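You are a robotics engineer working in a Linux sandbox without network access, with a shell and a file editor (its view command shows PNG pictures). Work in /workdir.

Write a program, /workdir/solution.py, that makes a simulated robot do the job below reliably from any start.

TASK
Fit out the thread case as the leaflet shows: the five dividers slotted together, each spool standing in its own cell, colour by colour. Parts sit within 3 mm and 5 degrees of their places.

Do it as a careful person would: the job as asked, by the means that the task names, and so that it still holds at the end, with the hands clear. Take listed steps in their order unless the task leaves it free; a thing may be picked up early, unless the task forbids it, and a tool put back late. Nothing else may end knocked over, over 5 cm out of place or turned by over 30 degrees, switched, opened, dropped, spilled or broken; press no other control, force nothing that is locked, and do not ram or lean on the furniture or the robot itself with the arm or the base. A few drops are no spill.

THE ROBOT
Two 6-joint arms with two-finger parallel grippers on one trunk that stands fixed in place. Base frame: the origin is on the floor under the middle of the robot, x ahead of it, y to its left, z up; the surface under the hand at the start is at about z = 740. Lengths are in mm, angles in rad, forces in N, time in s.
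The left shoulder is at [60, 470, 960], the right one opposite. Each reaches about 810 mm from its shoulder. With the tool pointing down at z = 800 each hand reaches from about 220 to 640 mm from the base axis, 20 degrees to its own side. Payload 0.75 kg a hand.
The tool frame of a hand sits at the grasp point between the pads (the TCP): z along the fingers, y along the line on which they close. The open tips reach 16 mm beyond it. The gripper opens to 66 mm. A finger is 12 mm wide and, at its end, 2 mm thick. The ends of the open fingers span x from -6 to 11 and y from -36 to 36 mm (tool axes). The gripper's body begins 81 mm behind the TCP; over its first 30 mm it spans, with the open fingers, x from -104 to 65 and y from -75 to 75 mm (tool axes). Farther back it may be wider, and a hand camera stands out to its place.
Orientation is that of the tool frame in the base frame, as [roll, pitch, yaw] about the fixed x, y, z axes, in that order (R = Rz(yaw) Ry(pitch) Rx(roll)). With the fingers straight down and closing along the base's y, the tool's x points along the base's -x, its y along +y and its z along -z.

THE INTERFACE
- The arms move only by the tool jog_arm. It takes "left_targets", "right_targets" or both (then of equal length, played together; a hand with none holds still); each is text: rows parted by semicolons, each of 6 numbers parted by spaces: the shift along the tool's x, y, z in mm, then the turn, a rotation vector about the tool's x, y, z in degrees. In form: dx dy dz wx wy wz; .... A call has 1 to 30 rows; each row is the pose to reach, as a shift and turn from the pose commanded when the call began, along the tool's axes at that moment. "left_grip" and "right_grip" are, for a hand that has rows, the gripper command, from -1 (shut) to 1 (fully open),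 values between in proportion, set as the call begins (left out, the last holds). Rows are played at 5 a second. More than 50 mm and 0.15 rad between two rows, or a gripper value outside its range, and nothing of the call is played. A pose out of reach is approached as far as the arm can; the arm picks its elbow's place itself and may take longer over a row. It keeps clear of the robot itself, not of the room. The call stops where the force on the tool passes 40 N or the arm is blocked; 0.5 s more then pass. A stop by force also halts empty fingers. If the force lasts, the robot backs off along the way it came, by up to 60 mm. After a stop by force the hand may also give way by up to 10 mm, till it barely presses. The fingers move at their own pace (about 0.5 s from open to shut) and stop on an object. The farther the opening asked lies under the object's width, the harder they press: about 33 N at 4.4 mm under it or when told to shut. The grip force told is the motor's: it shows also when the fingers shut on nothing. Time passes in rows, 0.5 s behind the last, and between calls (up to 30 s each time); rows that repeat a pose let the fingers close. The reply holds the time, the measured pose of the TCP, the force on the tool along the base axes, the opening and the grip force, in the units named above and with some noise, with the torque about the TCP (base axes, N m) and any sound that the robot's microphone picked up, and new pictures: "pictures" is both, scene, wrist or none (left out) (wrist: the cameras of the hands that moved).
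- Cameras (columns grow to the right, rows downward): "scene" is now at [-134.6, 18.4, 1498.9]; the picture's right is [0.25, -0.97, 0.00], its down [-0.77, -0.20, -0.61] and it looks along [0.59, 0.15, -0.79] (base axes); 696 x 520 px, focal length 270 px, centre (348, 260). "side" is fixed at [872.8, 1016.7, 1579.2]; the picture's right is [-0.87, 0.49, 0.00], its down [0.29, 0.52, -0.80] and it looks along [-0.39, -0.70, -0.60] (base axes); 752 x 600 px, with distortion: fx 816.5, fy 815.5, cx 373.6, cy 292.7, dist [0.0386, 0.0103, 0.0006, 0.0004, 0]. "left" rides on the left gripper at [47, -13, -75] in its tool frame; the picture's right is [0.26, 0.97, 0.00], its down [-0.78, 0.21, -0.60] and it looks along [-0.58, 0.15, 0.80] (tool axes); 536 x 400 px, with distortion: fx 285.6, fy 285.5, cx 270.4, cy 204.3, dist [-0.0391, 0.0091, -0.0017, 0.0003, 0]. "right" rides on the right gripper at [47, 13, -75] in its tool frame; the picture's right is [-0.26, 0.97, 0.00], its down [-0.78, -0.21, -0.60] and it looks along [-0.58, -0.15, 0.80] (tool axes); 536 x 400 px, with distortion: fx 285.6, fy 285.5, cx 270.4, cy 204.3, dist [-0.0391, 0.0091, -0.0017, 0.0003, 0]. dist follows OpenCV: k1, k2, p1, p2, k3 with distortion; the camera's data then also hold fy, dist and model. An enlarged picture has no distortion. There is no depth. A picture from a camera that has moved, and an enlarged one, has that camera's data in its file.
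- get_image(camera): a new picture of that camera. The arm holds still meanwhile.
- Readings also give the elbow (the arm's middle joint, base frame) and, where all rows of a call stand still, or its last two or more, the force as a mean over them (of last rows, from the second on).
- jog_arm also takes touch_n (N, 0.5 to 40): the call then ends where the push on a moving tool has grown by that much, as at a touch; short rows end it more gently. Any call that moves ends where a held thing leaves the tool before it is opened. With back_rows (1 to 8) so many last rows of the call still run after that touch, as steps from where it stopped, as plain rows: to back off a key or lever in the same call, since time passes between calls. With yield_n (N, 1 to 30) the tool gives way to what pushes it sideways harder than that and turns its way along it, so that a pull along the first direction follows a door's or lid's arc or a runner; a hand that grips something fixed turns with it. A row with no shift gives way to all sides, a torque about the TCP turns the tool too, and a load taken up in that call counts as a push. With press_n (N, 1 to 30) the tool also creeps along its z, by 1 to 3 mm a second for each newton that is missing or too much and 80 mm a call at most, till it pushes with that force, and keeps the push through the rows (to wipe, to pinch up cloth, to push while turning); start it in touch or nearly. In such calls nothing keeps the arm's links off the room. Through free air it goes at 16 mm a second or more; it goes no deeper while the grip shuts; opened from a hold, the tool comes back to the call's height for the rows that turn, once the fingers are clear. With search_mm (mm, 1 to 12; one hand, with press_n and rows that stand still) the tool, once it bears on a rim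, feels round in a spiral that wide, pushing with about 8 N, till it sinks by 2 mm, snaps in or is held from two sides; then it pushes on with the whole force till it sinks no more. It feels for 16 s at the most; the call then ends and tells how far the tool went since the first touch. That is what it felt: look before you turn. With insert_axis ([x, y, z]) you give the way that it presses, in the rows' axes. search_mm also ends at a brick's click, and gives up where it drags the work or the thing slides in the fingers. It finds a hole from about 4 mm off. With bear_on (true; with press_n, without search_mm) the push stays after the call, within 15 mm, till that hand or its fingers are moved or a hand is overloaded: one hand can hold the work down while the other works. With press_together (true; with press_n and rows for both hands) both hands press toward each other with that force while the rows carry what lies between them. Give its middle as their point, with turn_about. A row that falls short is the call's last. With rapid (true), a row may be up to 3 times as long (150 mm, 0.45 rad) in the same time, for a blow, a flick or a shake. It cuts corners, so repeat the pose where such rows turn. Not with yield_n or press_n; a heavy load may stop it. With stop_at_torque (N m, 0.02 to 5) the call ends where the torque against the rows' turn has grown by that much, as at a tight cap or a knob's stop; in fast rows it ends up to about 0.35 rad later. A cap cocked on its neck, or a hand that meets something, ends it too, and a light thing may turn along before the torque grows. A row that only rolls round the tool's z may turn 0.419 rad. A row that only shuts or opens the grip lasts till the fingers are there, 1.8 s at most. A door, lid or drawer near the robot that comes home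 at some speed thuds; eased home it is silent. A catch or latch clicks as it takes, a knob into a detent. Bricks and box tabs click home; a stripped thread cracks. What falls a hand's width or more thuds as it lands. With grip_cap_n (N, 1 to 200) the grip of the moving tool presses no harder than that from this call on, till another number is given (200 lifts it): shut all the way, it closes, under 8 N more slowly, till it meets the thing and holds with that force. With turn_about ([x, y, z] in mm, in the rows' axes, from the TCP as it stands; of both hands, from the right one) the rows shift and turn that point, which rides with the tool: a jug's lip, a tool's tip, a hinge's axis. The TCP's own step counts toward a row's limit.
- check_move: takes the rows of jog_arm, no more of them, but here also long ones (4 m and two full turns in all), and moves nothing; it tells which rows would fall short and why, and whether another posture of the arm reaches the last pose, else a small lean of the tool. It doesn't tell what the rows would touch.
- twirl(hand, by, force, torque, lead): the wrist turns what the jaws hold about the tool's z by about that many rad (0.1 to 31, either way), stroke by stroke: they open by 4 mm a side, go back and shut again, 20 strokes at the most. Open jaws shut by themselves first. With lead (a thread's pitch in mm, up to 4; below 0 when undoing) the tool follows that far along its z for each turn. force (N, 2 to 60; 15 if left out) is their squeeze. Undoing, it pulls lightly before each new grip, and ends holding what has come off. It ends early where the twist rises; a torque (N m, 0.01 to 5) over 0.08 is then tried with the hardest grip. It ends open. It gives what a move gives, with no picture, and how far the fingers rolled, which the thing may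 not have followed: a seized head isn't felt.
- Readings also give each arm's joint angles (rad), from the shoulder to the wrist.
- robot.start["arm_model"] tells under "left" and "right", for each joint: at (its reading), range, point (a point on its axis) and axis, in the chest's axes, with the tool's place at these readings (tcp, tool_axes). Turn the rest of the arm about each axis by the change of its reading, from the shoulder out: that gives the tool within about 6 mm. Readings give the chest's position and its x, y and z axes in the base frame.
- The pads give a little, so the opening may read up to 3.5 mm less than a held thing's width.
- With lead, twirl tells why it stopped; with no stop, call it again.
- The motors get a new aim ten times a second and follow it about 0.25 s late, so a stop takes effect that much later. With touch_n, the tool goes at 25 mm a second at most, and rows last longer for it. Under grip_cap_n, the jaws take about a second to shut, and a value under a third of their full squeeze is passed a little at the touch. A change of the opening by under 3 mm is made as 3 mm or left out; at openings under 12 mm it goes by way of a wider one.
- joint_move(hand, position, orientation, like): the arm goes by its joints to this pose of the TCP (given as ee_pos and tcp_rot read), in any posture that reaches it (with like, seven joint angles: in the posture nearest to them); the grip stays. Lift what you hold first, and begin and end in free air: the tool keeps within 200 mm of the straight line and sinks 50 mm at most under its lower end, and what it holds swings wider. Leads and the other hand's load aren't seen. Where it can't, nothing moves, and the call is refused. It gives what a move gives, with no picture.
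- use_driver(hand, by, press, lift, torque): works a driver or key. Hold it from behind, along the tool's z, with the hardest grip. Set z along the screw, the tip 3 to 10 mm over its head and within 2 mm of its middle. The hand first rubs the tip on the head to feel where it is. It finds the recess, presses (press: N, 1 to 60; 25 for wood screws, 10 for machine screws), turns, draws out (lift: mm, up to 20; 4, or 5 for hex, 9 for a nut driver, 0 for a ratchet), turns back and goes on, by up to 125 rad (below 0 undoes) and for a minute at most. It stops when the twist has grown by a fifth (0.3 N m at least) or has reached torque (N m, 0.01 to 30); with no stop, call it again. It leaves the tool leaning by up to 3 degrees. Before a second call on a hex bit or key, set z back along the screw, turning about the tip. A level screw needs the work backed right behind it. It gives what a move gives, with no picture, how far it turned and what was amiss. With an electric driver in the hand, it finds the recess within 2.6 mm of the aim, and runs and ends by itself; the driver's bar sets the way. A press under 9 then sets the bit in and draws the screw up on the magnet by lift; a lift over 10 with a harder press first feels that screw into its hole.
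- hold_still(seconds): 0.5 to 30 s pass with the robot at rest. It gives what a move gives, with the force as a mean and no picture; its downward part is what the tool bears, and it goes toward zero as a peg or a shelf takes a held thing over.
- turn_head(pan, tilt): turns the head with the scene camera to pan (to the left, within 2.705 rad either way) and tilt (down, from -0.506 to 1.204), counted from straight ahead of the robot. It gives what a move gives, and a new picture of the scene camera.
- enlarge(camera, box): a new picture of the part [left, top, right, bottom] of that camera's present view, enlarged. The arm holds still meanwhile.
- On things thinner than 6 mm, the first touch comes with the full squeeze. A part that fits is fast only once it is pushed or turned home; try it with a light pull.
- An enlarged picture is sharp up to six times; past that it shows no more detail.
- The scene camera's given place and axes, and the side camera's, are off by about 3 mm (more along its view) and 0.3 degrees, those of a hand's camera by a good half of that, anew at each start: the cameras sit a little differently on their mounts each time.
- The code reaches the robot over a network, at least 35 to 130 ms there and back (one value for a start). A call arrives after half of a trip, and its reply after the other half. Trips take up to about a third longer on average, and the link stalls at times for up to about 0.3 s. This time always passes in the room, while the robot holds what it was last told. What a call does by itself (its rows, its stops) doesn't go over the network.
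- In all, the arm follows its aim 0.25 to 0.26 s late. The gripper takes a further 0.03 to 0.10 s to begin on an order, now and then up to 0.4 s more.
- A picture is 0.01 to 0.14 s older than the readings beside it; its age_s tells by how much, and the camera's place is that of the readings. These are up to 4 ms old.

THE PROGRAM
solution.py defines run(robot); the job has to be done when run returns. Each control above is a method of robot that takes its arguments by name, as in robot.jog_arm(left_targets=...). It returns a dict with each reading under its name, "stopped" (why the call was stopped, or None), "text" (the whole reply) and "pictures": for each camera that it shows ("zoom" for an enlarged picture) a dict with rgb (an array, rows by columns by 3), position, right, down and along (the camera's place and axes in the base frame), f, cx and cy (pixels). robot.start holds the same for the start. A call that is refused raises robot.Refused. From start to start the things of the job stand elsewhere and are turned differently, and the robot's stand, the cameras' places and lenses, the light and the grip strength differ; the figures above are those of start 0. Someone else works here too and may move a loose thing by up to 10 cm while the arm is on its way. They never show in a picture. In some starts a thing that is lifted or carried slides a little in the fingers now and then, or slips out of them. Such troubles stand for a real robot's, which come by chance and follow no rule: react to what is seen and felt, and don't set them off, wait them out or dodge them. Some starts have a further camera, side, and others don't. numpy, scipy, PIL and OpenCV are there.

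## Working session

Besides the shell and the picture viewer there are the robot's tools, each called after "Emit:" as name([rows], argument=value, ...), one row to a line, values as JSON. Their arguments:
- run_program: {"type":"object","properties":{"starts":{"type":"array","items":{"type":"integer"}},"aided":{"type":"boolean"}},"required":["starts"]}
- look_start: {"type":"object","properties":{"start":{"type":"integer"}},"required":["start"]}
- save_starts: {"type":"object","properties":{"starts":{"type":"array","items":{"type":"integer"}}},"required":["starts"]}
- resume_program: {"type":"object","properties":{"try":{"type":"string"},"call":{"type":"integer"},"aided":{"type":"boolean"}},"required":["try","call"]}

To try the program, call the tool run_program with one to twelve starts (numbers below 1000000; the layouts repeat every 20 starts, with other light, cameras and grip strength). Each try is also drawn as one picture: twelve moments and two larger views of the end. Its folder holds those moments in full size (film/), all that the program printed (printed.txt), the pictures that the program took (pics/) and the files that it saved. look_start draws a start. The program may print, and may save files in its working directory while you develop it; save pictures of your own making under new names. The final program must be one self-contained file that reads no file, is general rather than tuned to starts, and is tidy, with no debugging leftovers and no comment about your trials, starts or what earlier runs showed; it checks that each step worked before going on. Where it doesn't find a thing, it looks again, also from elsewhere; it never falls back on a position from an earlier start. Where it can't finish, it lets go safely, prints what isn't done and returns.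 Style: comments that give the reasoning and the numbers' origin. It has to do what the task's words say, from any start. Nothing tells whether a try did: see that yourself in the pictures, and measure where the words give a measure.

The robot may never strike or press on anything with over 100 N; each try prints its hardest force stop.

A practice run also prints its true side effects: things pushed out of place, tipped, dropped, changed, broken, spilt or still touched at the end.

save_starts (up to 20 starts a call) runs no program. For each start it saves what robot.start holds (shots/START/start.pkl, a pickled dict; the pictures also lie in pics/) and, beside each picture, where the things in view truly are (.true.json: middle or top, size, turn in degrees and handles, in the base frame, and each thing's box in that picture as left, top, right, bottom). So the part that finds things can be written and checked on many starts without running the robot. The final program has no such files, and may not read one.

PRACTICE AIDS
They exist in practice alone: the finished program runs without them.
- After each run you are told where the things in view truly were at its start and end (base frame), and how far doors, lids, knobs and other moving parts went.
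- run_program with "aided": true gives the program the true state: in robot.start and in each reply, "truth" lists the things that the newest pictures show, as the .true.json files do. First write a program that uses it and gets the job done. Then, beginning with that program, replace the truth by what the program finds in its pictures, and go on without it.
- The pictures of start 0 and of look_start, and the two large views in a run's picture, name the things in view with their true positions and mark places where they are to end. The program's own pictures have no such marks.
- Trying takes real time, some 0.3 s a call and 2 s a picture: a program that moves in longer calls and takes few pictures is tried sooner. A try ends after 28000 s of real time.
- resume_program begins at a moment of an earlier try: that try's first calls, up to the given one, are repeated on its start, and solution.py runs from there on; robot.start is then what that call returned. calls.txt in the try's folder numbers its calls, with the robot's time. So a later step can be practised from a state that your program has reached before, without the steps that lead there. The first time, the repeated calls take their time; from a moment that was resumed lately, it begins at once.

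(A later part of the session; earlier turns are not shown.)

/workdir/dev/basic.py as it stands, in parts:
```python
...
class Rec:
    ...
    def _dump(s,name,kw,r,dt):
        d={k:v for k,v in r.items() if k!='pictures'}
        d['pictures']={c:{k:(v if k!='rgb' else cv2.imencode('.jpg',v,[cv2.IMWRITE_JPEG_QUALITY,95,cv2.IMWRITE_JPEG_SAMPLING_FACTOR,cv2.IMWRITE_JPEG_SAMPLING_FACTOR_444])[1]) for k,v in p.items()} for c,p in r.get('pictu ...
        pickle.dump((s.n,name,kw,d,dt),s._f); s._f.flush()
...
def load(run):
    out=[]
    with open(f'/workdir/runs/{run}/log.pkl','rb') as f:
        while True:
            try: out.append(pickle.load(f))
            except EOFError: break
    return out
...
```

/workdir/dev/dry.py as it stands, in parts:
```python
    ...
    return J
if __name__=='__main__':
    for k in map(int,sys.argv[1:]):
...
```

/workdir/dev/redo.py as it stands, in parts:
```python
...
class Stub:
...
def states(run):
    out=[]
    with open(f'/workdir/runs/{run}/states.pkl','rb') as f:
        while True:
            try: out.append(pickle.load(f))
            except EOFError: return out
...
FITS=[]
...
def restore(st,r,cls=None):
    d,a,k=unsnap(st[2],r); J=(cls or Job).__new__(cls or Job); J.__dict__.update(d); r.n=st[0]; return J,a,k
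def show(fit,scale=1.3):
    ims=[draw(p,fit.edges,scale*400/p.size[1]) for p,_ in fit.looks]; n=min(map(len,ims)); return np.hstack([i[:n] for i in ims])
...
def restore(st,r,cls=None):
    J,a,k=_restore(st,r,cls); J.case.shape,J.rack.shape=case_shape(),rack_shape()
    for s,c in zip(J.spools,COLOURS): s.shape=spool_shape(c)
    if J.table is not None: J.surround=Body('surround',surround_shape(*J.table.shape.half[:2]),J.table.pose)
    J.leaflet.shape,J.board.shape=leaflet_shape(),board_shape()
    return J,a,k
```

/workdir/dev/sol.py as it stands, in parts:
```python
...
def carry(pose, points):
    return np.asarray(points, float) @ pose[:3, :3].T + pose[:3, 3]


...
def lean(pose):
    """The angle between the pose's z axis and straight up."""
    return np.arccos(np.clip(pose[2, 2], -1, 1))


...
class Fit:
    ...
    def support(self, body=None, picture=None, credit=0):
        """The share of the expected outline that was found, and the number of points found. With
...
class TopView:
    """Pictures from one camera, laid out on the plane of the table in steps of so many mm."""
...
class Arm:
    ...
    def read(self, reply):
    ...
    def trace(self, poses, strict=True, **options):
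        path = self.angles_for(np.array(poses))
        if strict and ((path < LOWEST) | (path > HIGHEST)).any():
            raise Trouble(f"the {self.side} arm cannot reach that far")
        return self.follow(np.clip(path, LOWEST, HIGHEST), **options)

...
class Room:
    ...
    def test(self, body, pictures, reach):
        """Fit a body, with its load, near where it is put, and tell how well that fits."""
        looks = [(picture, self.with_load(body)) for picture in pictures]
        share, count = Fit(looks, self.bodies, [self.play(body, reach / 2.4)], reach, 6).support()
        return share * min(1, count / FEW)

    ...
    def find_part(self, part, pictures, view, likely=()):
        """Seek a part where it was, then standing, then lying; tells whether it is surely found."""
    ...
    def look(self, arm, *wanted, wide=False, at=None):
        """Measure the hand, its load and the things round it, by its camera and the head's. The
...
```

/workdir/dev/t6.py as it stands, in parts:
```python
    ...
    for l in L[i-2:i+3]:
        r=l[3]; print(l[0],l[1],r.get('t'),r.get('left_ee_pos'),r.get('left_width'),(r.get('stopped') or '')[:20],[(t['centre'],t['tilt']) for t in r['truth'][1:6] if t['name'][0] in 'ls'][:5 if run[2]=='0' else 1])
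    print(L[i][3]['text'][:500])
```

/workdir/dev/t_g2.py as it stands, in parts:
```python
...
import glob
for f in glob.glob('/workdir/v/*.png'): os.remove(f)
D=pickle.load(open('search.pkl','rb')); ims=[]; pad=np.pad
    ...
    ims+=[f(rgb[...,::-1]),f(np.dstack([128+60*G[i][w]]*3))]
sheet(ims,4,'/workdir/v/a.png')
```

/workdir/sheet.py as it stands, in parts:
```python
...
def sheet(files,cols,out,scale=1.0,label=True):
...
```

Emit:
run_program(starts=[123,125,126,130,131,132,137,139], aided=true)

```text
start 123: the program ran to its end; ended at 332 s after 188 calls; force stops 1, the hardest at 48 N; side effects: case long2 is still touched; picture: runs/016_start123/film.png
truly, at the start (base frame, mm): thread case middle [492.0, 55.0, 761.0], turned 59.0 degrees; long divider middle [382.0, 391.0, 763.0], turned 0.0 degrees; long divider middle [381.0, 247.0, 763.0], turned 0.0 degrees; short divider middle [382.0, 355.0, 763.0], turned 0.0 degrees; short divider middle [382.0, 319.0, 763.0], turned 0.0 degrees; short divider middle [381.0, 283.0, 763.0], turned 0.0 degrees; cotton spool middle [484.0, -250.0, 778.0], turned -90.0 degrees; cotton spool middle [347.0, -340.0, 778.0], turned 23.0 degrees; cotton spool middle [577.0, -181.0, 778.0], turned -65.0 degrees; cotton spool middle [416.0, -250.0, 778.0], turned -90.0 degrees; cotton spool middle [552.0, -318.0, 778.0], turned -90.0 degrees; cotton spool middle [348.0, -94.0, 757.0], turned 7.0 degrees; cotton spool middle [416.0, -318.0, 778.0], turned -90.0 degrees; cotton spool middle [552.0, -250.0, 778.0], turned -90.0 degrees; cotton spool middle [416.0, -182.0, 778.0], turned -90.0 degrees; cotton spool middle [490.0, -148.0, 778.0], turned -63.0 degrees
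truly, at the end (base frame, mm): thread case middle [477.0, 29.0, 761.0], turned 71.0 degrees; long divider middle [382.0, 392.0, 763.0], turned 0.0 degrees; long divider middle [257.0, -100.0, 876.0], turned 6.0 degrees; short divider middle [382.0, 356.0, 763.0], turned 0.0 degrees; short divider middle [382.0, 320.0, 763.0], turned 0.0 degrees; short divider middle [381.0, 284.0, 763.0], turned 0.0 degrees; cotton spool middle [484.0, -250.0, 778.0], turned -90.0 degrees; cotton spool middle [347.0, -340.0, 778.0], turned 23.0 degrees; cotton spool middle [577.0, -181.0, 778.0], turned -65.0 degrees; cotton spool middle [416.0, -250.0, 778.0], turned -90.0 degrees; cotton spool middle [552.0, -318.0, 778.0], turned -90.0 degrees; cotton spool middle [348.0, -94.0, 757.0], turned 7.0 degrees; cotton spool middle [416.0, -318.0, 778.0], turned -90.0 degrees; cotton spool middle [552.0, -250.0, 778.0], turned -90.0 degrees; cotton spool middle [416.0, -182.0, 778.0], turned -90.0 degrees; cotton spool middle [490.0, -148.0, 778.0], turned -63.0 degrees

start 125: the program ran to its end; ended at 530 s after 333 calls; force stops 1, the hardest at 40 N; side effects: none; picture: runs/016_start125/film.png
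truly, at the start (base frame, mm): thread case middle [414.0, 61.0, 761.0], turned 103.0 degrees; long divider middle [439.0, 429.0, 763.0], turned -21.0 degrees; long divider middle [387.0, 295.0, 763.0], turned -21.0 degrees; short divider middle [426.0, 395.0, 763.0], turned -21.0 degrees; short divider middle [413.0, 362.0, 763.0], turned -21.0 degrees; short divider middle [400.0, 328.0, 763.0], turned -21.0 degrees; cotton spool middle [434.0, -250.0, 778.0], turned -90.0 degrees; cotton spool middle [281.0, -345.0, 778.0], turned 102.0 degrees; cotton spool middle [499.0, -149.0, 778.0], turned 167.0 degrees; cotton spool middle [366.0, -250.0, 778.0], turned -90.0 degrees; cotton spool middle [677.0, -249.0, 770.0], turned -46.0 degrees; cotton spool middle [289.0, -171.0, 778.0], turned 125.0 degrees; cotton spool middle [366.0, -318.0, 778.0], turned -90.0 degrees; cotton spool middle [536.0, -244.0, 778.0], turned -85.0 degrees; cotton spool middle [366.0, -182.0, 778.0], turned -90.0 degrees; cotton spool middle [434.0, -182.0, 778.0], turned -90.0 degrees
truly, at the end (base frame, mm): thread case middle [393.0, 32.0, 761.0], turned 102.0 degrees; long divider middle [410.0, 36.0, 767.0], turned -78.0 degrees; long divider middle [359.0, 25.0, 767.0], turned 102.0 degrees; short divider middle [396.0, -20.0, 767.0], turned 12.0 degrees; short divider middle [413.0, 366.0, 763.0], turned -21.0 degrees; short divider middle [400.0, 332.0, 763.0], turned -20.0 degrees; cotton spool middle [434.0, -250.0, 778.0], turned -90.0 degrees; cotton spool middle [281.0, -345.0, 778.0], turned 102.0 degrees; cotton spool middle [499.0, -149.0, 778.0], turned 167.0 degrees; cotton spool middle [366.0, -250.0, 778.0], turned -90.0 degrees; cotton spool middle [677.0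, -249.0, 770.0], turned -46.0 degrees; cotton spool middle [289.0, -171.0, 778.0], turned 125.0 degrees; cotton spool middle [366.0, -318.0, 778.0], turned -90.0 degrees; cotton spool middle [536.0, -244.0, 778.0], turned -85.0 degrees; cotton spool middle [366.0, -182.0, 778.0], turned -90.0 degrees; cotton spool middle [434.0, -182.0, 778.0], turned -90.0 degrees

start 126: the program ran to its end; ended at 516 s after 337 calls; force stops 0; side effects: none; picture: runs/016_start126/film.png
truly, at the start (base frame, mm): thread case middle [365.0, 48.0, 761.0], turned 31.0 degrees; long divider middle [385.0, 423.0, 763.0], turned 10.0 degrees; long divider middle [410.0, 281.0, 763.0], turned 10.0 degrees; short divider middle [391.0, 388.0, 763.0], turned 10.0 degrees; short divider middle [397.0, 352.0, 763.0], turned 10.0 degrees; short divider middle [403.0, 317.0, 763.0], turned 10.0 degrees; cotton spool middle [382.0, -250.0, 778.0], turned -81.0 degrees; cotton spool middle [258.0, -337.0, 778.0], turned -81.0 degrees; cotton spool middle [475.0, -161.0, 778.0], turned -177.0 degrees; cotton spool middle [315.0, -260.0, 778.0], turned -81.0 degrees; cotton spool middle [460.0, -307.0, 778.0], turned -81.0 degrees; cotton spool middle [238.0, -203.0, 778.0], turned -81.0 degrees; cotton spool middle [325.0, -327.0, 778.0], turned -81.0 degrees; cotton spool middle [453.0, -229.0, 778.0], turned -149.0 degrees; cotton spool middle [305.0, -193.0, 778.0], turned -81.0 degrees; cotton spool middle [372.0, -182.0, 778.0], turned -81.0 degrees
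truly, at the end (base frame, mm): thread case middle [360.0, 57.0, 761.0], turned 32.0 degrees; long divider middle [341.0, 86.0, 767.0], turned -148.0 degrees; long divider middle [369.0, 42.0, 767.0], turned -148.0 degrees; short divider middle [391.0, 389.0, 763.0], turned 10.0 degrees; short divider middle [356.0, 64.0, 767.0], turned -58.0 degrees; short divider middle [399.0, 92.0, 767.0], turned -58.0 degrees; cotton spool middle [382.0, -250.0, 778.0], turned -81.0 degrees; cotton spool middle [258.0, -337.0, 778.0], turned -81.0 degrees; cotton spool middle [475.0, -161.0, 778.0], turned -177.0 degrees; cotton spool middle [315.0, -260.0, 778.0], turned -81.0 degrees; cotton spool middle [460.0, -307.0, 778.0], turned -81.0 degrees; cotton spool middle [238.0, -203.0, 778.0], turned -81.0 degrees; cotton spool middle [325.0, -327.0, 778.0], turned -81.0 degrees; cotton spool middle [453.0, -229.0, 778.0], turned -149.0 degrees; cotton spool middle [305.0, -193.0, 778.0], turned -81.0 degrees; cotton spool middle [372.0, -182.0, 778.0], turned -81.0 degrees

start 130: the program ran to its end; ended at 512 s after 323 calls; force stops 0; side effects: none; picture: runs/016_start130/film.png
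truly, at the start (base frame, mm): thread case middle [377.0, -7.0, 761.0], turned -174.0 degrees; long divider middle [306.0, 387.0, 763.0], turned -1.0 degrees; long divider middle [304.0, 243.0, 763.0], turned -1.0 degrees; short divider middle [305.0, 351.0, 763.0], turned -1.0 degrees; short divider middle [305.0, 315.0, 763.0], turned -1.0 degrees; short divider middle [304.0, 279.0, 763.0], turned -1.0 degrees; cotton spool middle [383.0, -256.0, 778.0], turned -88.0 degrees; cotton spool middle [249.0, -329.0, 778.0], turned -88.0 degrees; cotton spool middle [455.0, -152.0, 778.0], turned -108.0 degrees; cotton spool middle [315.0, -259.0, 778.0], turned -88.0 degrees; cotton spool middle [542.0, -314.0, 757.0], turned 103.0 degrees; cotton spool middle [216.0, -110.0, 757.0], turned -168.0 degrees; cotton spool middle [317.0, -327.0, 778.0], turned -88.0 degrees; cotton spool middle [451.0, -254.0, 778.0], turned -88.0 degrees; cotton spool middle [313.0, -191.0, 778.0], turned -88.0 degrees; cotton spool middle [381.0, -188.0, 778.0], turned -88.0 degrees
truly, at the end (base frame, mm): thread case middle [376.0, -5.0, 761.0], turned -175.0 degrees; long divider middle [374.0, 12.0, 767.0], turned -175.0 degrees; long divider middle [378.0, -40.0, 767.0], turned 4.0 degrees; short divider middle [325.0, -18.0, 767.0], turned -85.0 degrees; short divider middle [376.0, -14.0, 767.0], turned -85.0 degrees; short divider middle [428.0, -10.0, 767.0], turned -85.0 degrees; cotton spool middle [383.0, -256.0, 778.0], turned -88.0 degrees; cotton spool middle [249.0, -329.0, 778.0], turned -88.0 degrees; cotton spool middle [455.0, -152.0, 778.0], turned -108.0 degrees; cotton spool middle [315.0, -259.0, 778.0], turned -88.0 degrees; cotton spool middle [542.0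, -314.0, 757.0], turned 103.0 degrees; cotton spool middle [216.0, -110.0, 757.0], turned -168.0 degrees; cotton spool middle [317.0, -327.0, 778.0], turned -88.0 degrees; cotton spool middle [451.0, -254.0, 778.0], turned -88.0 degrees; cotton spool middle [313.0, -191.0, 778.0], turned -88.0 degrees; cotton spool middle [381.0, -188.0, 778.0], turned -88.0 degrees

start 131: the program ran to its end; ended at 698 s after 473 calls; force stops 2, the hardest at 41 N; side effects: none; picture: runs/016_start131/film.png
truly, at the start (base frame, mm): thread case middle [393.0, 34.0, 761.0], turned -167.0 degrees; long divider middle [451.0, 431.0, 763.0], turned -18.0 degrees; long divider middle [405.0, 294.0, 763.0], turned -18.0 degrees; short divider middle [439.0, 397.0, 763.0], turned -18.0 degrees; short divider middle [428.0, 362.0, 763.0], turned -18.0 degrees; short divider middle [417.0, 328.0, 763.0], turned -18.0 degrees; cotton spool middle [461.0, -255.0, 778.0], turned 133.0 degrees; cotton spool middle [315.0, -354.0, 778.0], turned -156.0 degrees; cotton spool middle [496.0, -187.0, 778.0], turned -84.0 degrees; cotton spool middle [368.0, -268.0, 778.0], turned -84.0 degrees; cotton spool middle [676.0, -256.0, 770.0], turned -53.0 degrees; cotton spool middle [298.0, -181.0, 778.0], turned -68.0 degrees; cotton spool middle [375.0, -336.0, 778.0], turned -84.0 degrees; cotton spool middle [539.0, -251.0, 778.0], turned 172.0 degrees; cotton spool middle [361.0, -200.0, 778.0], turned -84.0 degrees; cotton spool middle [429.0, -193.0, 778.0], turned -84.0 degrees
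truly, at the end (base frame, mm): thread case middle [375.0, 16.0, 761.0], turned -168.0 degrees; long divider middle [383.0, -18.0, 767.0], turned 12.0 degrees; long divider middle [372.0, 33.0, 767.0], turned 12.0 degrees; short divider middle [428.0, 19.0, 767.0], turned -78.0 degrees; short divider middle [377.0, 7.0, 767.0], turned -78.0 degrees; short divider middle [327.0, -4.0, 786.0], turned -78.0 degrees; cotton spool middle [461.0, -255.0, 778.0], turned 133.0 degrees; cotton spool middle [315.0, -354.0, 778.0], turned -156.0 degrees; cotton spool middle [496.0, -187.0, 778.0], turned -84.0 degrees; cotton spool middle [368.0, -268.0, 778.0], turned -84.0 degrees; cotton spool middle [676.0, -256.0, 770.0], turned -53.0 degrees; cotton spool middle [298.0, -181.0, 778.0], turned -68.0 degrees; cotton spool middle [375.0, -336.0, 778.0], turned -84.0 degrees; cotton spool middle [539.0, -251.0, 778.0], turned 172.0 degrees; cotton spool middle [361.0, -200.0, 778.0], turned -84.0 degrees; cotton spool middle [429.0, -193.0, 778.0], turned -84.0 degrees

start 132: the program ran to its end; ended at 416 s after 234 calls; force stops 0; side effects: none; picture: runs/016_start132/film.png
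truly, at the start (base frame, mm): thread case middle [432.0, 97.0, 761.0], turned 80.0 degrees; long divider middle [417.0, 478.0, 763.0], turned 6.0 degrees; long divider middle [434.0, 335.0, 763.0], turned 6.0 degrees; short divider middle [421.0, 442.0, 763.0], turned 6.0 degrees; short divider middle [425.0, 406.0, 763.0], turned 6.0 degrees; short divider middle [429.0, 370.0, 763.0], turned 6.0 degrees; cotton spool middle [484.0, -193.0, 778.0], turned -86.0 degrees; cotton spool middle [338.0, -265.0, 778.0], turned 50.0 degrees; cotton spool middle [583.0, -113.0, 778.0], turned -31.0 degrees; cotton spool middle [416.0, -198.0, 778.0], turned -86.0 degrees; cotton spool middle [663.0, -232.0, 770.0], turned -180.0 degrees; cotton spool middle [324.0, -136.0, 778.0], turned 112.0 degrees; cotton spool middle [424.0, -287.0, 778.0], turned 171.0 degrees; cotton spool middle [552.0, -189.0, 778.0], turned -86.0 degrees; cotton spool middle [412.0, -130.0, 778.0], turned -86.0 degrees; cotton spool middle [480.0, -125.0, 778.0], turned -86.0 degrees
truly, at the end (base frame, mm): thread case middle [369.0, 42.0, 761.0], turned 92.0 degrees; long divider middle [333.0, 41.0, 767.0], turned -88.0 degrees; long divider middle [385.0, 43.0, 767.0], turned 92.0 degrees; short divider middle [421.0, 441.0, 763.0], turned 6.0 degrees; short divider middle [425.0, 406.0, 763.0], turned 6.0 degrees; short divider middle [430.0, 370.0, 763.0], turned 6.0 degrees; cotton spool middle [484.0, -193.0, 778.0], turned -86.0 degrees; cotton spool middle [338.0, -265.0, 778.0], turned 50.0 degrees; cotton spool middle [583.0, -113.0, 778.0], turned -31.0 degrees; cotton spool middle [416.0, -198.0, 778.0], turned -86.0 degrees; cotton spool middle [663.0, -232.0, 770.0],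 turned -180.0 degrees; cotton spool middle [324.0, -136.0, 778.0], turned 112.0 degrees; cotton spool middle [424.0, -287.0, 778.0], turned 171.0 degrees; cotton spool middle [552.0, -189.0, 778.0], turned -86.0 degrees; cotton spool middle [412.0, -130.0, 778.0], turned -86.0 degrees; cotton spool middle [480.0, -125.0, 778.0], turned -86.0 degrees

start 137: the program ran to its end; ended at 566 s after 340 calls; force stops 6, the hardest at 50 N; side effects: none; picture: runs/016_start137/film.png
truly, at the start (base frame, mm): thread case middle [372.0, 8.0, 761.0], turned 23.0 degrees; long divider middle [391.0, 350.0, 763.0], turned -13.0 degrees; long divider middle [359.0, 210.0, 763.0], turned -13.0 degrees; short divider middle [383.0, 315.0, 763.0], turned -13.0 degrees; short divider middle [375.0, 280.0, 763.0], turned -13.0 degrees; short divider middle [367.0, 245.0, 763.0], turned -13.0 degrees; cotton spool middle [382.0, -306.0, 778.0], turned -90.0 degrees; cotton spool middle [235.0, -400.0, 778.0], turned 104.0 degrees; cotton spool middle [473.0, -210.0, 778.0], turned 74.0 degrees; cotton spool middle [314.0, -306.0, 778.0], turned -90.0 degrees; cotton spool middle [450.0, -374.0, 778.0], turned -90.0 degrees; cotton spool middle [225.0, -203.0, 778.0], turned -36.0 degrees; cotton spool middle [314.0, -374.0, 778.0], turned -90.0 degrees; cotton spool middle [460.0, -297.0, 778.0], turned 17.0 degrees; cotton spool middle [314.0, -238.0, 778.0], turned -90.0 degrees; cotton spool middle [382.0, -238.0, 778.0], turned -90.0 degrees
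truly, at the end (base frame, mm): thread case middle [389.0, 7.0, 761.0], turned 21.0 degrees; long divider middle [395.0, -9.0, 767.0], turned 21.0 degrees; long divider middle [376.0, 40.0, 767.0], turned -159.0 degrees; short divider middle [449.0, 62.0, 797.0], turned -61.0 degrees; short divider middle [386.0, 281.0, 763.0], turned -13.0 degrees; short divider middle [368.0, 248.0, 763.0], turned -13.0 degrees; cotton spool middle [382.0, -306.0, 778.0], turned -90.0 degrees; cotton spool middle [235.0, -400.0, 778.0], turned 104.0 degrees; cotton spool middle [473.0, -210.0, 778.0], turned 74.0 degrees; cotton spool middle [314.0, -306.0, 778.0], turned -90.0 degrees; cotton spool middle [450.0, -374.0, 778.0], turned -90.0 degrees; cotton spool middle [225.0, -203.0, 778.0], turned -36.0 degrees; cotton spool middle [314.0, -374.0, 778.0], turned -90.0 degrees; cotton spool middle [460.0, -297.0, 778.0], turned 17.0 degrees; cotton spool middle [314.0, -238.0, 778.0], turned -90.0 degrees; cotton spool middle [382.0, -238.0, 778.0], turned -90.0 degrees

start 139: the program ran to its end; ended at 328 s after 188 calls; force stops 0; side effects: none; picture: runs/016_start139/film.png
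truly, at the start (base frame, mm): thread case middle [363.0, 41.0, 761.0], turned 138.0 degrees; long divider middle [408.0, 433.0, 763.0], turned -7.0 degrees; long divider middle [390.0, 290.0, 763.0], turned -7.0 degrees; short divider middle [404.0, 397.0, 763.0], turned -7.0 degrees; short divider middle [399.0, 362.0, 763.0], turned -7.0 degrees; short divider middle [395.0, 326.0, 763.0], turned -7.0 degrees; cotton spool middle [384.0, -250.0, 778.0], turned -90.0 degrees; cotton spool middle [248.0, -318.0, 778.0], turned -90.0 degrees; cotton spool middle [455.0, -158.0, 778.0], turned 77.0 degrees; cotton spool middle [316.0, -250.0, 778.0], turned -90.0 degrees; cotton spool middle [567.0, -302.0, 770.0], turned 121.0 degrees; cotton spool middle [227.0, -176.0, 778.0], turned -169.0 degrees; cotton spool middle [316.0, -318.0, 778.0], turned -90.0 degrees; cotton spool middle [452.0, -250.0, 778.0], turned -90.0 degrees; cotton spool middle [316.0, -182.0, 778.0], turned -90.0 degrees; cotton spool middle [384.0, -182.0, 778.0], turned -90.0 degrees
truly, at the end (base frame, mm): thread case middle [357.0, 46.0, 761.0], turned 137.0 degrees; long divider middle [333.0, 21.0, 767.0], turned -43.0 degrees; long divider middle [440.0, 161.0, 742.0], turned -46.0 degrees; short divider middle [404.0, 403.0, 763.0], turned -7.0 degrees; short divider middle [400.0, 366.0, 763.0], turned -7.0 degrees; short divider middle [396.0, 332.0, 763.0], turned -7.0 degrees; cotton spool middle [384.0, -250.0, 778.0], turned -90.0 degrees; cotton spool middle [248.0, -318.0, 778.0], turned -90.0 degrees; cotton spool middle [455.0, -158.0, 778.0], turned 77.0 degrees; cotton spool middle [316.0, -250.0, 778.0], turned -90.0 degrees; cotton spool middle [567.0, -302.0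, 770.0], turned 121.0 degrees; cotton spool middle [227.0, -176.0, 778.0], turned -169.0 degrees; cotton spool middle [316.0, -318.0, 778.0], turned -90.0 degrees; cotton spool middle [452.0, -250.0, 778.0], turned -90.0 degrees; cotton spool middle [316.0, -182.0, 778.0], turned -90.0 degrees; cotton spool middle [384.0, -182.0, 778.0], turned -90.0 degrees
```

```bash
cd /workdir; for k in 123 125 126 130 131 132 137 139; do echo == $k; sed -n '/DROP/,$p' runs/016_start$k/trace.txt | grep '!!\|missing\|HAND_OVER\|TAKE\|SLOT_IN\|Error\|line' | sed 's/While trying to slot in//; s/ t=[0-9]*//; s/ divider//g' | cut -c1-130 | uniq -f1 | head -24 | tr -s ' ' | tr '\n' ';'; echo; done
```

```text
== 123
[58] !! long 1: DROP 0 0.15;[65] missing [] lying ['blue spool'];[68] TAKE left case ;[88] TAKE left long ;[92] !! long 1: the left arm was stopped (stopped in row 10 (left hand): the force on the tool passed its limit at 48 N (the read;[100] missing [] lying ['blue spool', 'long'];[111] TAKE left long ;[128] HAND_OVER long;[133] TAKE right long ;[149] !! long 1: the case cannot be brought within reach;[154] missing [] lying ['blue spool', 'long'];[154] !! long 1: the case cannot be brought within reach;[159] missing [] lying ['blue spool', 'long'];[159] !! long 1: the case cannot be brought within reach;[164] missing [] lying ['blue spool', 'long'];[164] !! long 1: the case cannot be brought within reach;[169] missing [] lying ['blue spool', 'long'];[169] !! long 1: the case cannot be brought within reach;[174] missing [] lying ['blue spool', 'long'];[174] !! long 1: the case cannot be brought within reach;[179] missing [] lying ['blue spool', 'long'];[179] !! long 1: the case cannot be brought within reach;[184] missing [] lying ['blue spool', 'long'];[184] !! long 1: the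 case cannot be brought within reach;
== 125
[84] !! long 2: DROP 1 0.45;[91] missing [] lying [];[91] TAKE left long ;[94] !! long 2: the long is not where it was expected;[101] missing [] lying [];[115] TAKE left long ;[124] !! long 2: the left arm was stopped (stopped in row 1 (left hand): the force on the tool passed its limit at 40 N (the read;[132] missing [] lying ['long'];[135] TAKE left long ;[147] !! long 2: the fingers closed to 18.3 mm on the long;[155] missing [] lying ['long'];[158] TAKE left long ;[170] !! long 2: the fingers closed to 0.0 mm on the long;[178] missing [] lying ['long'];[181] TAKE left long ;[192] HAND_OVER long;[196] TAKE right long ;[216] TAKE left case ;[240] SLOT_IN right ;[280] TAKE left short ;[293] SLOT_IN left ;
== 126
[132] !! short 3: DROP 2 0.30;[139] missing [] lying [];[142] TAKE left short ;[145] !! short 3: the left arm cannot reach that far;[152] missing [] lying ['short'];[163] TAKE left short ;[176] HAND_OVER short;[179] TAKE right short ;[195] SLOT_IN right ;[238] TAKE left short ;[249] SLOT_IN left ;[286] TAKE left short ;[297] SLOT_IN left ;
== 130
[165] !! short 4: DROP 3 0.60;[173] missing [] lying ['teal spool', 'blue spool', 'short'];[177] TAKE left short ;[180] !! short 4: the left arm cannot reach that far;[187] missing [] lying ['teal spool', 'blue spool', 'short'];[200] TAKE left short ;[213] HAND_OVER short;[216] TAKE right short ;[232] SLOT_IN right ;[263] TAKE left short ;[276] SLOT_IN left ;
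== 131
[208] !! short 5: DROP 4 1.00;[216] missing [] lying [];[216] TAKE left short ;[219] !! short 5: the short is not where it was expected;[226] missing [] lying [];[229] TAKE left case ;[248] TAKE left short ;[260] !! short 5: the fingers closed to 10.4 mm on the short;[269] missing [] lying [];[272] TAKE left case ;[291] TAKE left short ;[303] !! short 5: the fingers closed to 11.8 mm on the short;[312] missing [] lying ['short'];[315] TAKE left short ;[327] !! short 5: the left arm was stopped (stopped in row 1 (left hand): the force on the tool passed its limit at 40 N (the rea;[335] missing [] lying ['short'];[338] TAKE left short ;[350] !! short 5: the fingers closed to 12.3 mm on the short;[359] missing [] lying ['short'];[362] TAKE left short ;[374] !! short 5: the fingers closed to 12.3 mm on the short;[383] missing [] lying ['short'];[386] TAKE left case ;[406] TAKE left short ;
== 132
[35] !! long 1: DROP 0 1.00;[43] missing [] lying ['long'];[56] TAKE left long ;[66] !! long 1: the fingers closed to 3.1 mm on the long;[74] missing [] lying ['long'];[78] TAKE left long ;[89] HAND_OVER long;[93] TAKE right long ;[114] TAKE left case ;[141] SLOT_IN right ;[177] TAKE left long ;[192] SLOT_IN left ;
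== 137
[119] !! short 3: DROP 2 0.80;[127] missing [] lying ['short'];[130] TAKE left case ;[150] TAKE left short ;[157] !! short 3: the left hand does not get where it is sent;[166] missing [] lying ['short'];[169] !! short 3: the short cannot be taken as it lies;[176] missing [] lying ['short'];[179] !! short 3: the short cannot be taken as it lies;[186] missing [] lying ['short'];[189] TAKE left case ;[208] TAKE left short ;[219] !! short 3: the left arm was stopped (stopped in row 3 (left hand): the force on the tool passed its limit at 48 N (the rea;[228] missing [] lying [];[231] TAKE left short ;[242] !! short 3: the left arm was stopped (stopped in row 3 (left hand): the force on the tool passed its limit at 50 N (the rea;[251] missing [] lying [];[254] TAKE left short ;[265] !! short 3: the left arm was stopped (stopped in row 3 (left hand): the force on the tool passed its limit at 50 N (the rea;[274] missing [] lying [];[277] TAKE left short ;[288] !! short 3: the left arm was stopped (stopped in row 3 (left hand): the force on the tool passed its limit at 47 N (the rea;[297] missing [] lying [];[300] TAKE left short ;
== 139
[92] !! long 2: DROP 1 0.70;[101] missing [] lying [];[104] !! long 2: the long cannot be taken as it lies;[111] missing [] lying ['long'];[114] !! long 2: the long cannot be taken as it lies;[121] missing [] lying ['long'];[124] !! long 2: the long cannot be taken as it lies;[131] missing [] lying ['long'];[134] !! long 2: the long cannot be taken as it lies;[141] missing [] lying ['long'];[144] !! long 2: the long cannot be taken as it lies;[151] missing [] lying ['long'];[154] !! long 2: the long cannot be taken as it lies;[161] missing [] lying ['long'];[164] !! long 2: the long cannot be taken as it lies;[171] missing [] lying ['long'];[174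] !! long 2: the long cannot be taken as it lies;[181] missing [] lying ['long'];[184] !! long 2: the long cannot be taken as it lies;[184] !! Not done: slot in long 2; slot in short 3;
```

```bash
cd /workdir/dev && python3 - <<'EOF'
from basic import *
import glob,os
for d in sorted(glob.glob('/workdir/runs/01[0-6]_*/log.pkl'))+sorted(glob.glob('/workdir/runs/00[7-9]_*/log.pkl')):
    run=d.split('/')[-2]; L=[l for l in load(run) if 'left_width' in l[3]]
    for i,l in enumerate(L):
        s=l[3].get('stopped')
        if s and 'force' not in s:
            h='left' if 'left_targets' in l[2] else 'right'
            g=[x for x in L[:i] if x[2].get(h+'_grip')==-1][-1]
            print(run,l[0],'dt %.1f'%(l[3]['t']-g[3]['t']),'moved',np.subtract(l[3][h+'_ee_pos'],g[3][h+'_ee_pos']).round(),'w',g[3][h+'_width'],s[:60])
import cv2
ims=[]
for f in glob.glob('/workdir/v/*.png'): os.remove(f)
for k,n in ((123,100),(125,101),(125,132),(126,139),(130,173),(131,226),(132,43),(137,127),(139,101)):
    L=load('016_start%d'%k); z=[l for l in L if l[0]>n and l[1]=='enlarge'][0]
    im=cv2.imdecode(z[3]['pictures']['zoom']['rgb'],1)[...,::-1]; im=cv2.resize(im,(520,390)); cv2.putText(im,'%d:%d'%(k,z[0]),(4,16),0,.6,(0,255,255),2); ims.append(im)
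cv2.imwrite('/workdir/v/a.png',np.vstack([np.hstack(ims[i:i+3]) for i in (0,3,6)]))
EOF
```

```text
010_start3 53 dt 1.4 moved [-2.  1. 44.] w 3.0 stopped in row 5 (left hand): the held thing left the tool; 
011_start49 65 dt 3.0 moved [-1. -2. 51.] w 3.0 stopped in row 6 (left hand): the held thing left the tool; 
012_start67 71 dt 2.7 moved [ 1.  2. 45.] w 3.3 stopped in row 5 (left hand): the held thing left the tool; 
014_start74 379 dt 3.0 moved [-0. -1. 58.] w 32.8 stopped in row 6 (right hand): the held thing left the tool;
014_start74 776 dt 4.0 moved [ 1.  1. 72.] w 32.8 stopped in row 8 (right hand): the held thing left the tool;
```

View /workdir/v/a.png

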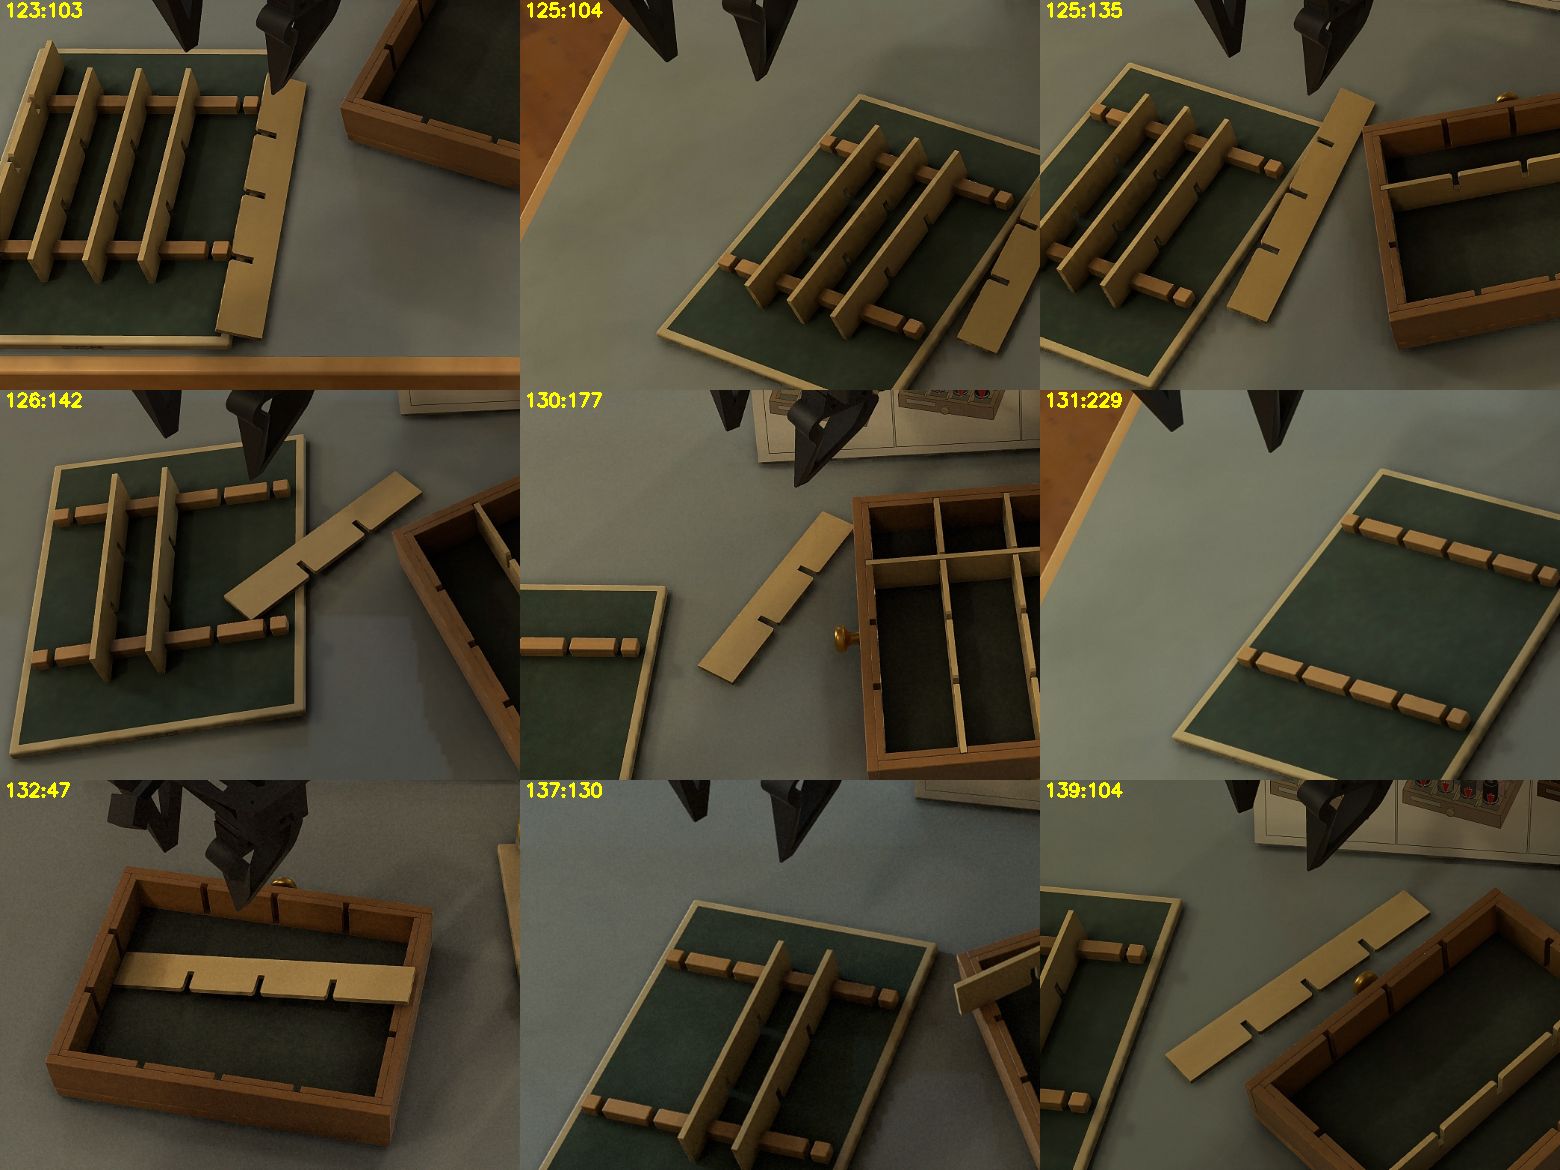

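```bash
cd /workdir/dev
cat > t_div.py <<'EOF'
"""finding a fallen divider in recorded search views; errors against the truth"""
from redo import *
import glob
def dataset(runs):
    out=[]
    for d in sorted(glob.glob('/workdir/runs/%s_*/states.pkl'%runs)):
        run=d.split('/')[-2]; r=Stub(run); seen=[]; L={l[0]:l[3] for l in r.L}
        for s in states(run):
            if s[1]=='search': J,a,k=restore(s,r); i=J.dividers.index(a[0]) if a[0] in J.dividers else None
            if s[1]!='look': continue
            J,a,k=restore(s,r)
            if 'at' not in k or i is None: continue
            T=[L[n]['truth'] for n in L if n<=s[0]+2 and len(L[n].get('truth',()))>=15 and 'divider' in str(L[n]['truth'][5])][-1]
            off=carry(J.case.pose,(0,-9,21))-T[0]['centre']; t=max(T[1:6],key=lambda t:min(norm(o.middle-off-t['centre']) for o in J.dividers if o.pose is not None))
            key=np.r_[t['centre'],k['at']/8]
            if any(norm(key-o)<4 for o in seen) or norm((k['at']-t['centre'])[:2])>170: continue
            seen.append(key); pics=J.look(*a,**k); J.robot=J.left.robot=J.right.robot=None
            out.append((run[9:]+':%d'%(s[0]+2),J,J.dividers[i],pics,t['centre']+off,t['yaw']))
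    return out
def get(runs):
    if not os.path.exists('div%s.pkl'%runs): pickle.dump(dataset(runs),open('div%s.pkl'%runs,'wb'))
    return pickle.load(open('div%s.pkl'%runs,'rb'))
def say(J,part,pics,m): 
    if part.pose is None: return '-'
    v=J.test(part,pics,2); f=FITS[-1]
    return '%.2f w%d h%d e%.0f lean%.0f pitch%.0f'%(v,f.support(part,pics[0])[1],f.support(part,pics[1])[1],norm(part.middle-m),lean(part.pose)/DEG,part.pose[2,0]/DEG)
if __name__=='__main__':
    D=get(sys.argv[1]); ims=[]
    for f in glob.glob('/workdir/v/*.png'): os.remove(f)
    for tag,J,part,pics,m,yaw in D:
        if len(sys.argv)>2 and tag not in sys.argv: continue
        t=time.time(); s=J.find_part(part,pics,TopView(pics[:1],6)); print(tag,'z%.0f'%(m[2]-740),'SURE' if s else '',say(J,part,pics,m),'%.0fs'%(time.time()-t),flush=True)
        if len(sys.argv)>2: ims.append(show(FITS[-1],1))
    if ims: sheet(ims,1,'/workdir/v/a.png')
EOF
time python3 t_div.py 016
```

```text
123:68 z8 SURE 0.92 w105 h168 e1 lean64 pitch0 3s
125:107 z7 SURE 0.88 w91 h147 e1 lean70 pitch-0 3s
125:158 z6 SURE 0.87 w111 h154 e1 lean70 pitch-0 1s
125:181 z2 SURE 0.87 w90 h110 e1 lean89 pitch0 3s
126:142 z8 SURE 0.64 w43 h116 e13 lean18 pitch4 1s
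126:155 z8 SURE 0.84 w98 h120 e9 lean80 pitch5 3s
126:238 z27 SURE 0.78 w48 h96 e7 lean0 pitch0 1s
130:177 z2 SURE 0.90 w113 h151 e0 lean90 pitch0 2s
132:47 z30 SURE 0.84 w97 h131 e7 lean108 pitch8 4s
139:104 z2 SURE 0.95 w151 h219 e0 lean90 pitch-0 3s
real	0m33.688s
user	0m32.386s
sys	0m0.359s
```

```bash
cd /workdir/dev && cat > takes.py <<'EOF'
"""takes.py run...: each trouble with the fallen divider's believed and true place just before it"""
from redo import *
import re
for run in sys.argv[1:]:
    r=Stub(run); L={l[0]:l[3] for l in r.L}; S=states(run); print(run[9:],end=': ')
    tr=open('/workdir/runs/%s/trace.txt'%run).read(); tr=tr[tr.find('DROP'):]
    for m in list(re.finditer(r'\[(\d+)\] (HAND_OVER|!! .*?: (.*))',tr))[:7]:
        n=int(m[1]); s=[s for s in S if s[0]<n and s[1]=='look'][-1]; J,a,k=restore(s,r)
        if len(a)<2 or a[-1] not in J.dividers: continue
        T=[L[i]['truth'] for i in L if i<=s[0]+2 and len(L[i].get('truth',()))>=15 and 'divider' in str(L[i]['truth'][5])][-1]
        off=carry(J.case.pose,(0,-9,21))-T[0]['centre']; d=a[-1]; t=min(T[1:6],key=lambda t:norm(d.middle-off-t['centre']))
        print('[%d]'%(s[0]+2),(d.middle-off-t['centre']).round().astype(int),'z%d lean%.0f'%(t['centre'][2]-740,lean(d.pose)/DEG),(m[3] or 'OK')[4:28],end=' | ')
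    print()
EOF
python3 takes.py 016_start{123,125,126,130,131,132,137}
```

```text
123: [91] [-3 -6  8] z8 lean24 left arm was stopped (st | [127] [0 3 1] z7 lean65  | [144] [-1 -1  1] z159 lean46 case cannot be brought w | [144] [-1 -1  1] z159 lean46 case cannot be brought w | [144] [-1 -1  1] z159 lean46 case cannot be brought w | [144] [-1 -1  1] z159 lean46 case cannot be brought w | [144] [-1 -1  1] z159 lean46 case cannot be brought w | 
125: [94] [12 32  0] z23 lean0 long divider is not wher | [122] [0 0 0] z7 lean70 left arm was stopped (st | [141] [0 0 0] z7 lean70 fingers closed to 18.3 m | [164] [0 0 0] z6 lean71 fingers closed to 0.0 mm | [191] [-1  0  0] z2 lean90  | 
126: [145] [-5 -5 11] z8 lean18 left arm cannot reach th | [175] [-1  1  0] z8 lean87  | 
130: [180] [-2 -4  9] z2 lean33 left arm cannot reach th | [212] [ 3 -1  0] z2 lean90  | 
131: [219] [ 63 378  -4] z27 lean0 short divider is not whe | [254] [ 88 313  -9] z27 lean9 fingers closed to 10.4 m | [297] [ 92 273 -24] z27 lean18 fingers closed to 11.8 m | [321] [ 95 273 -26] z27 lean25 left arm was stopped (st | [344] [ 96 271 -24] z27 lean24 fingers closed to 12.3 m | [368] [ 97 269 -24] z27 lean26 fingers closed to 12.3 m | [412] [ 69 318 -24] z27 lean25 left arm was stopped (st | 
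132: [64] [ 2 -2 -5] z30 lean116 fingers closed to 3.1 mm | [88] [-1  0  0] z30 lean90  | 
137: [156] [ 65 -20 -10] z23 lean17 left hand does not get w | [218] [ 66 -20 -18] z23 lean7 left arm was stopped (st | [241] [ 63 -17 -20] z23 lean0 left arm was stopped (st | [264] [ 63 -17 -20] z23 lean0 left arm was stopped (st | [287] [ 61 -17 -20] z23 lean1 left arm was stopped (st | 
```

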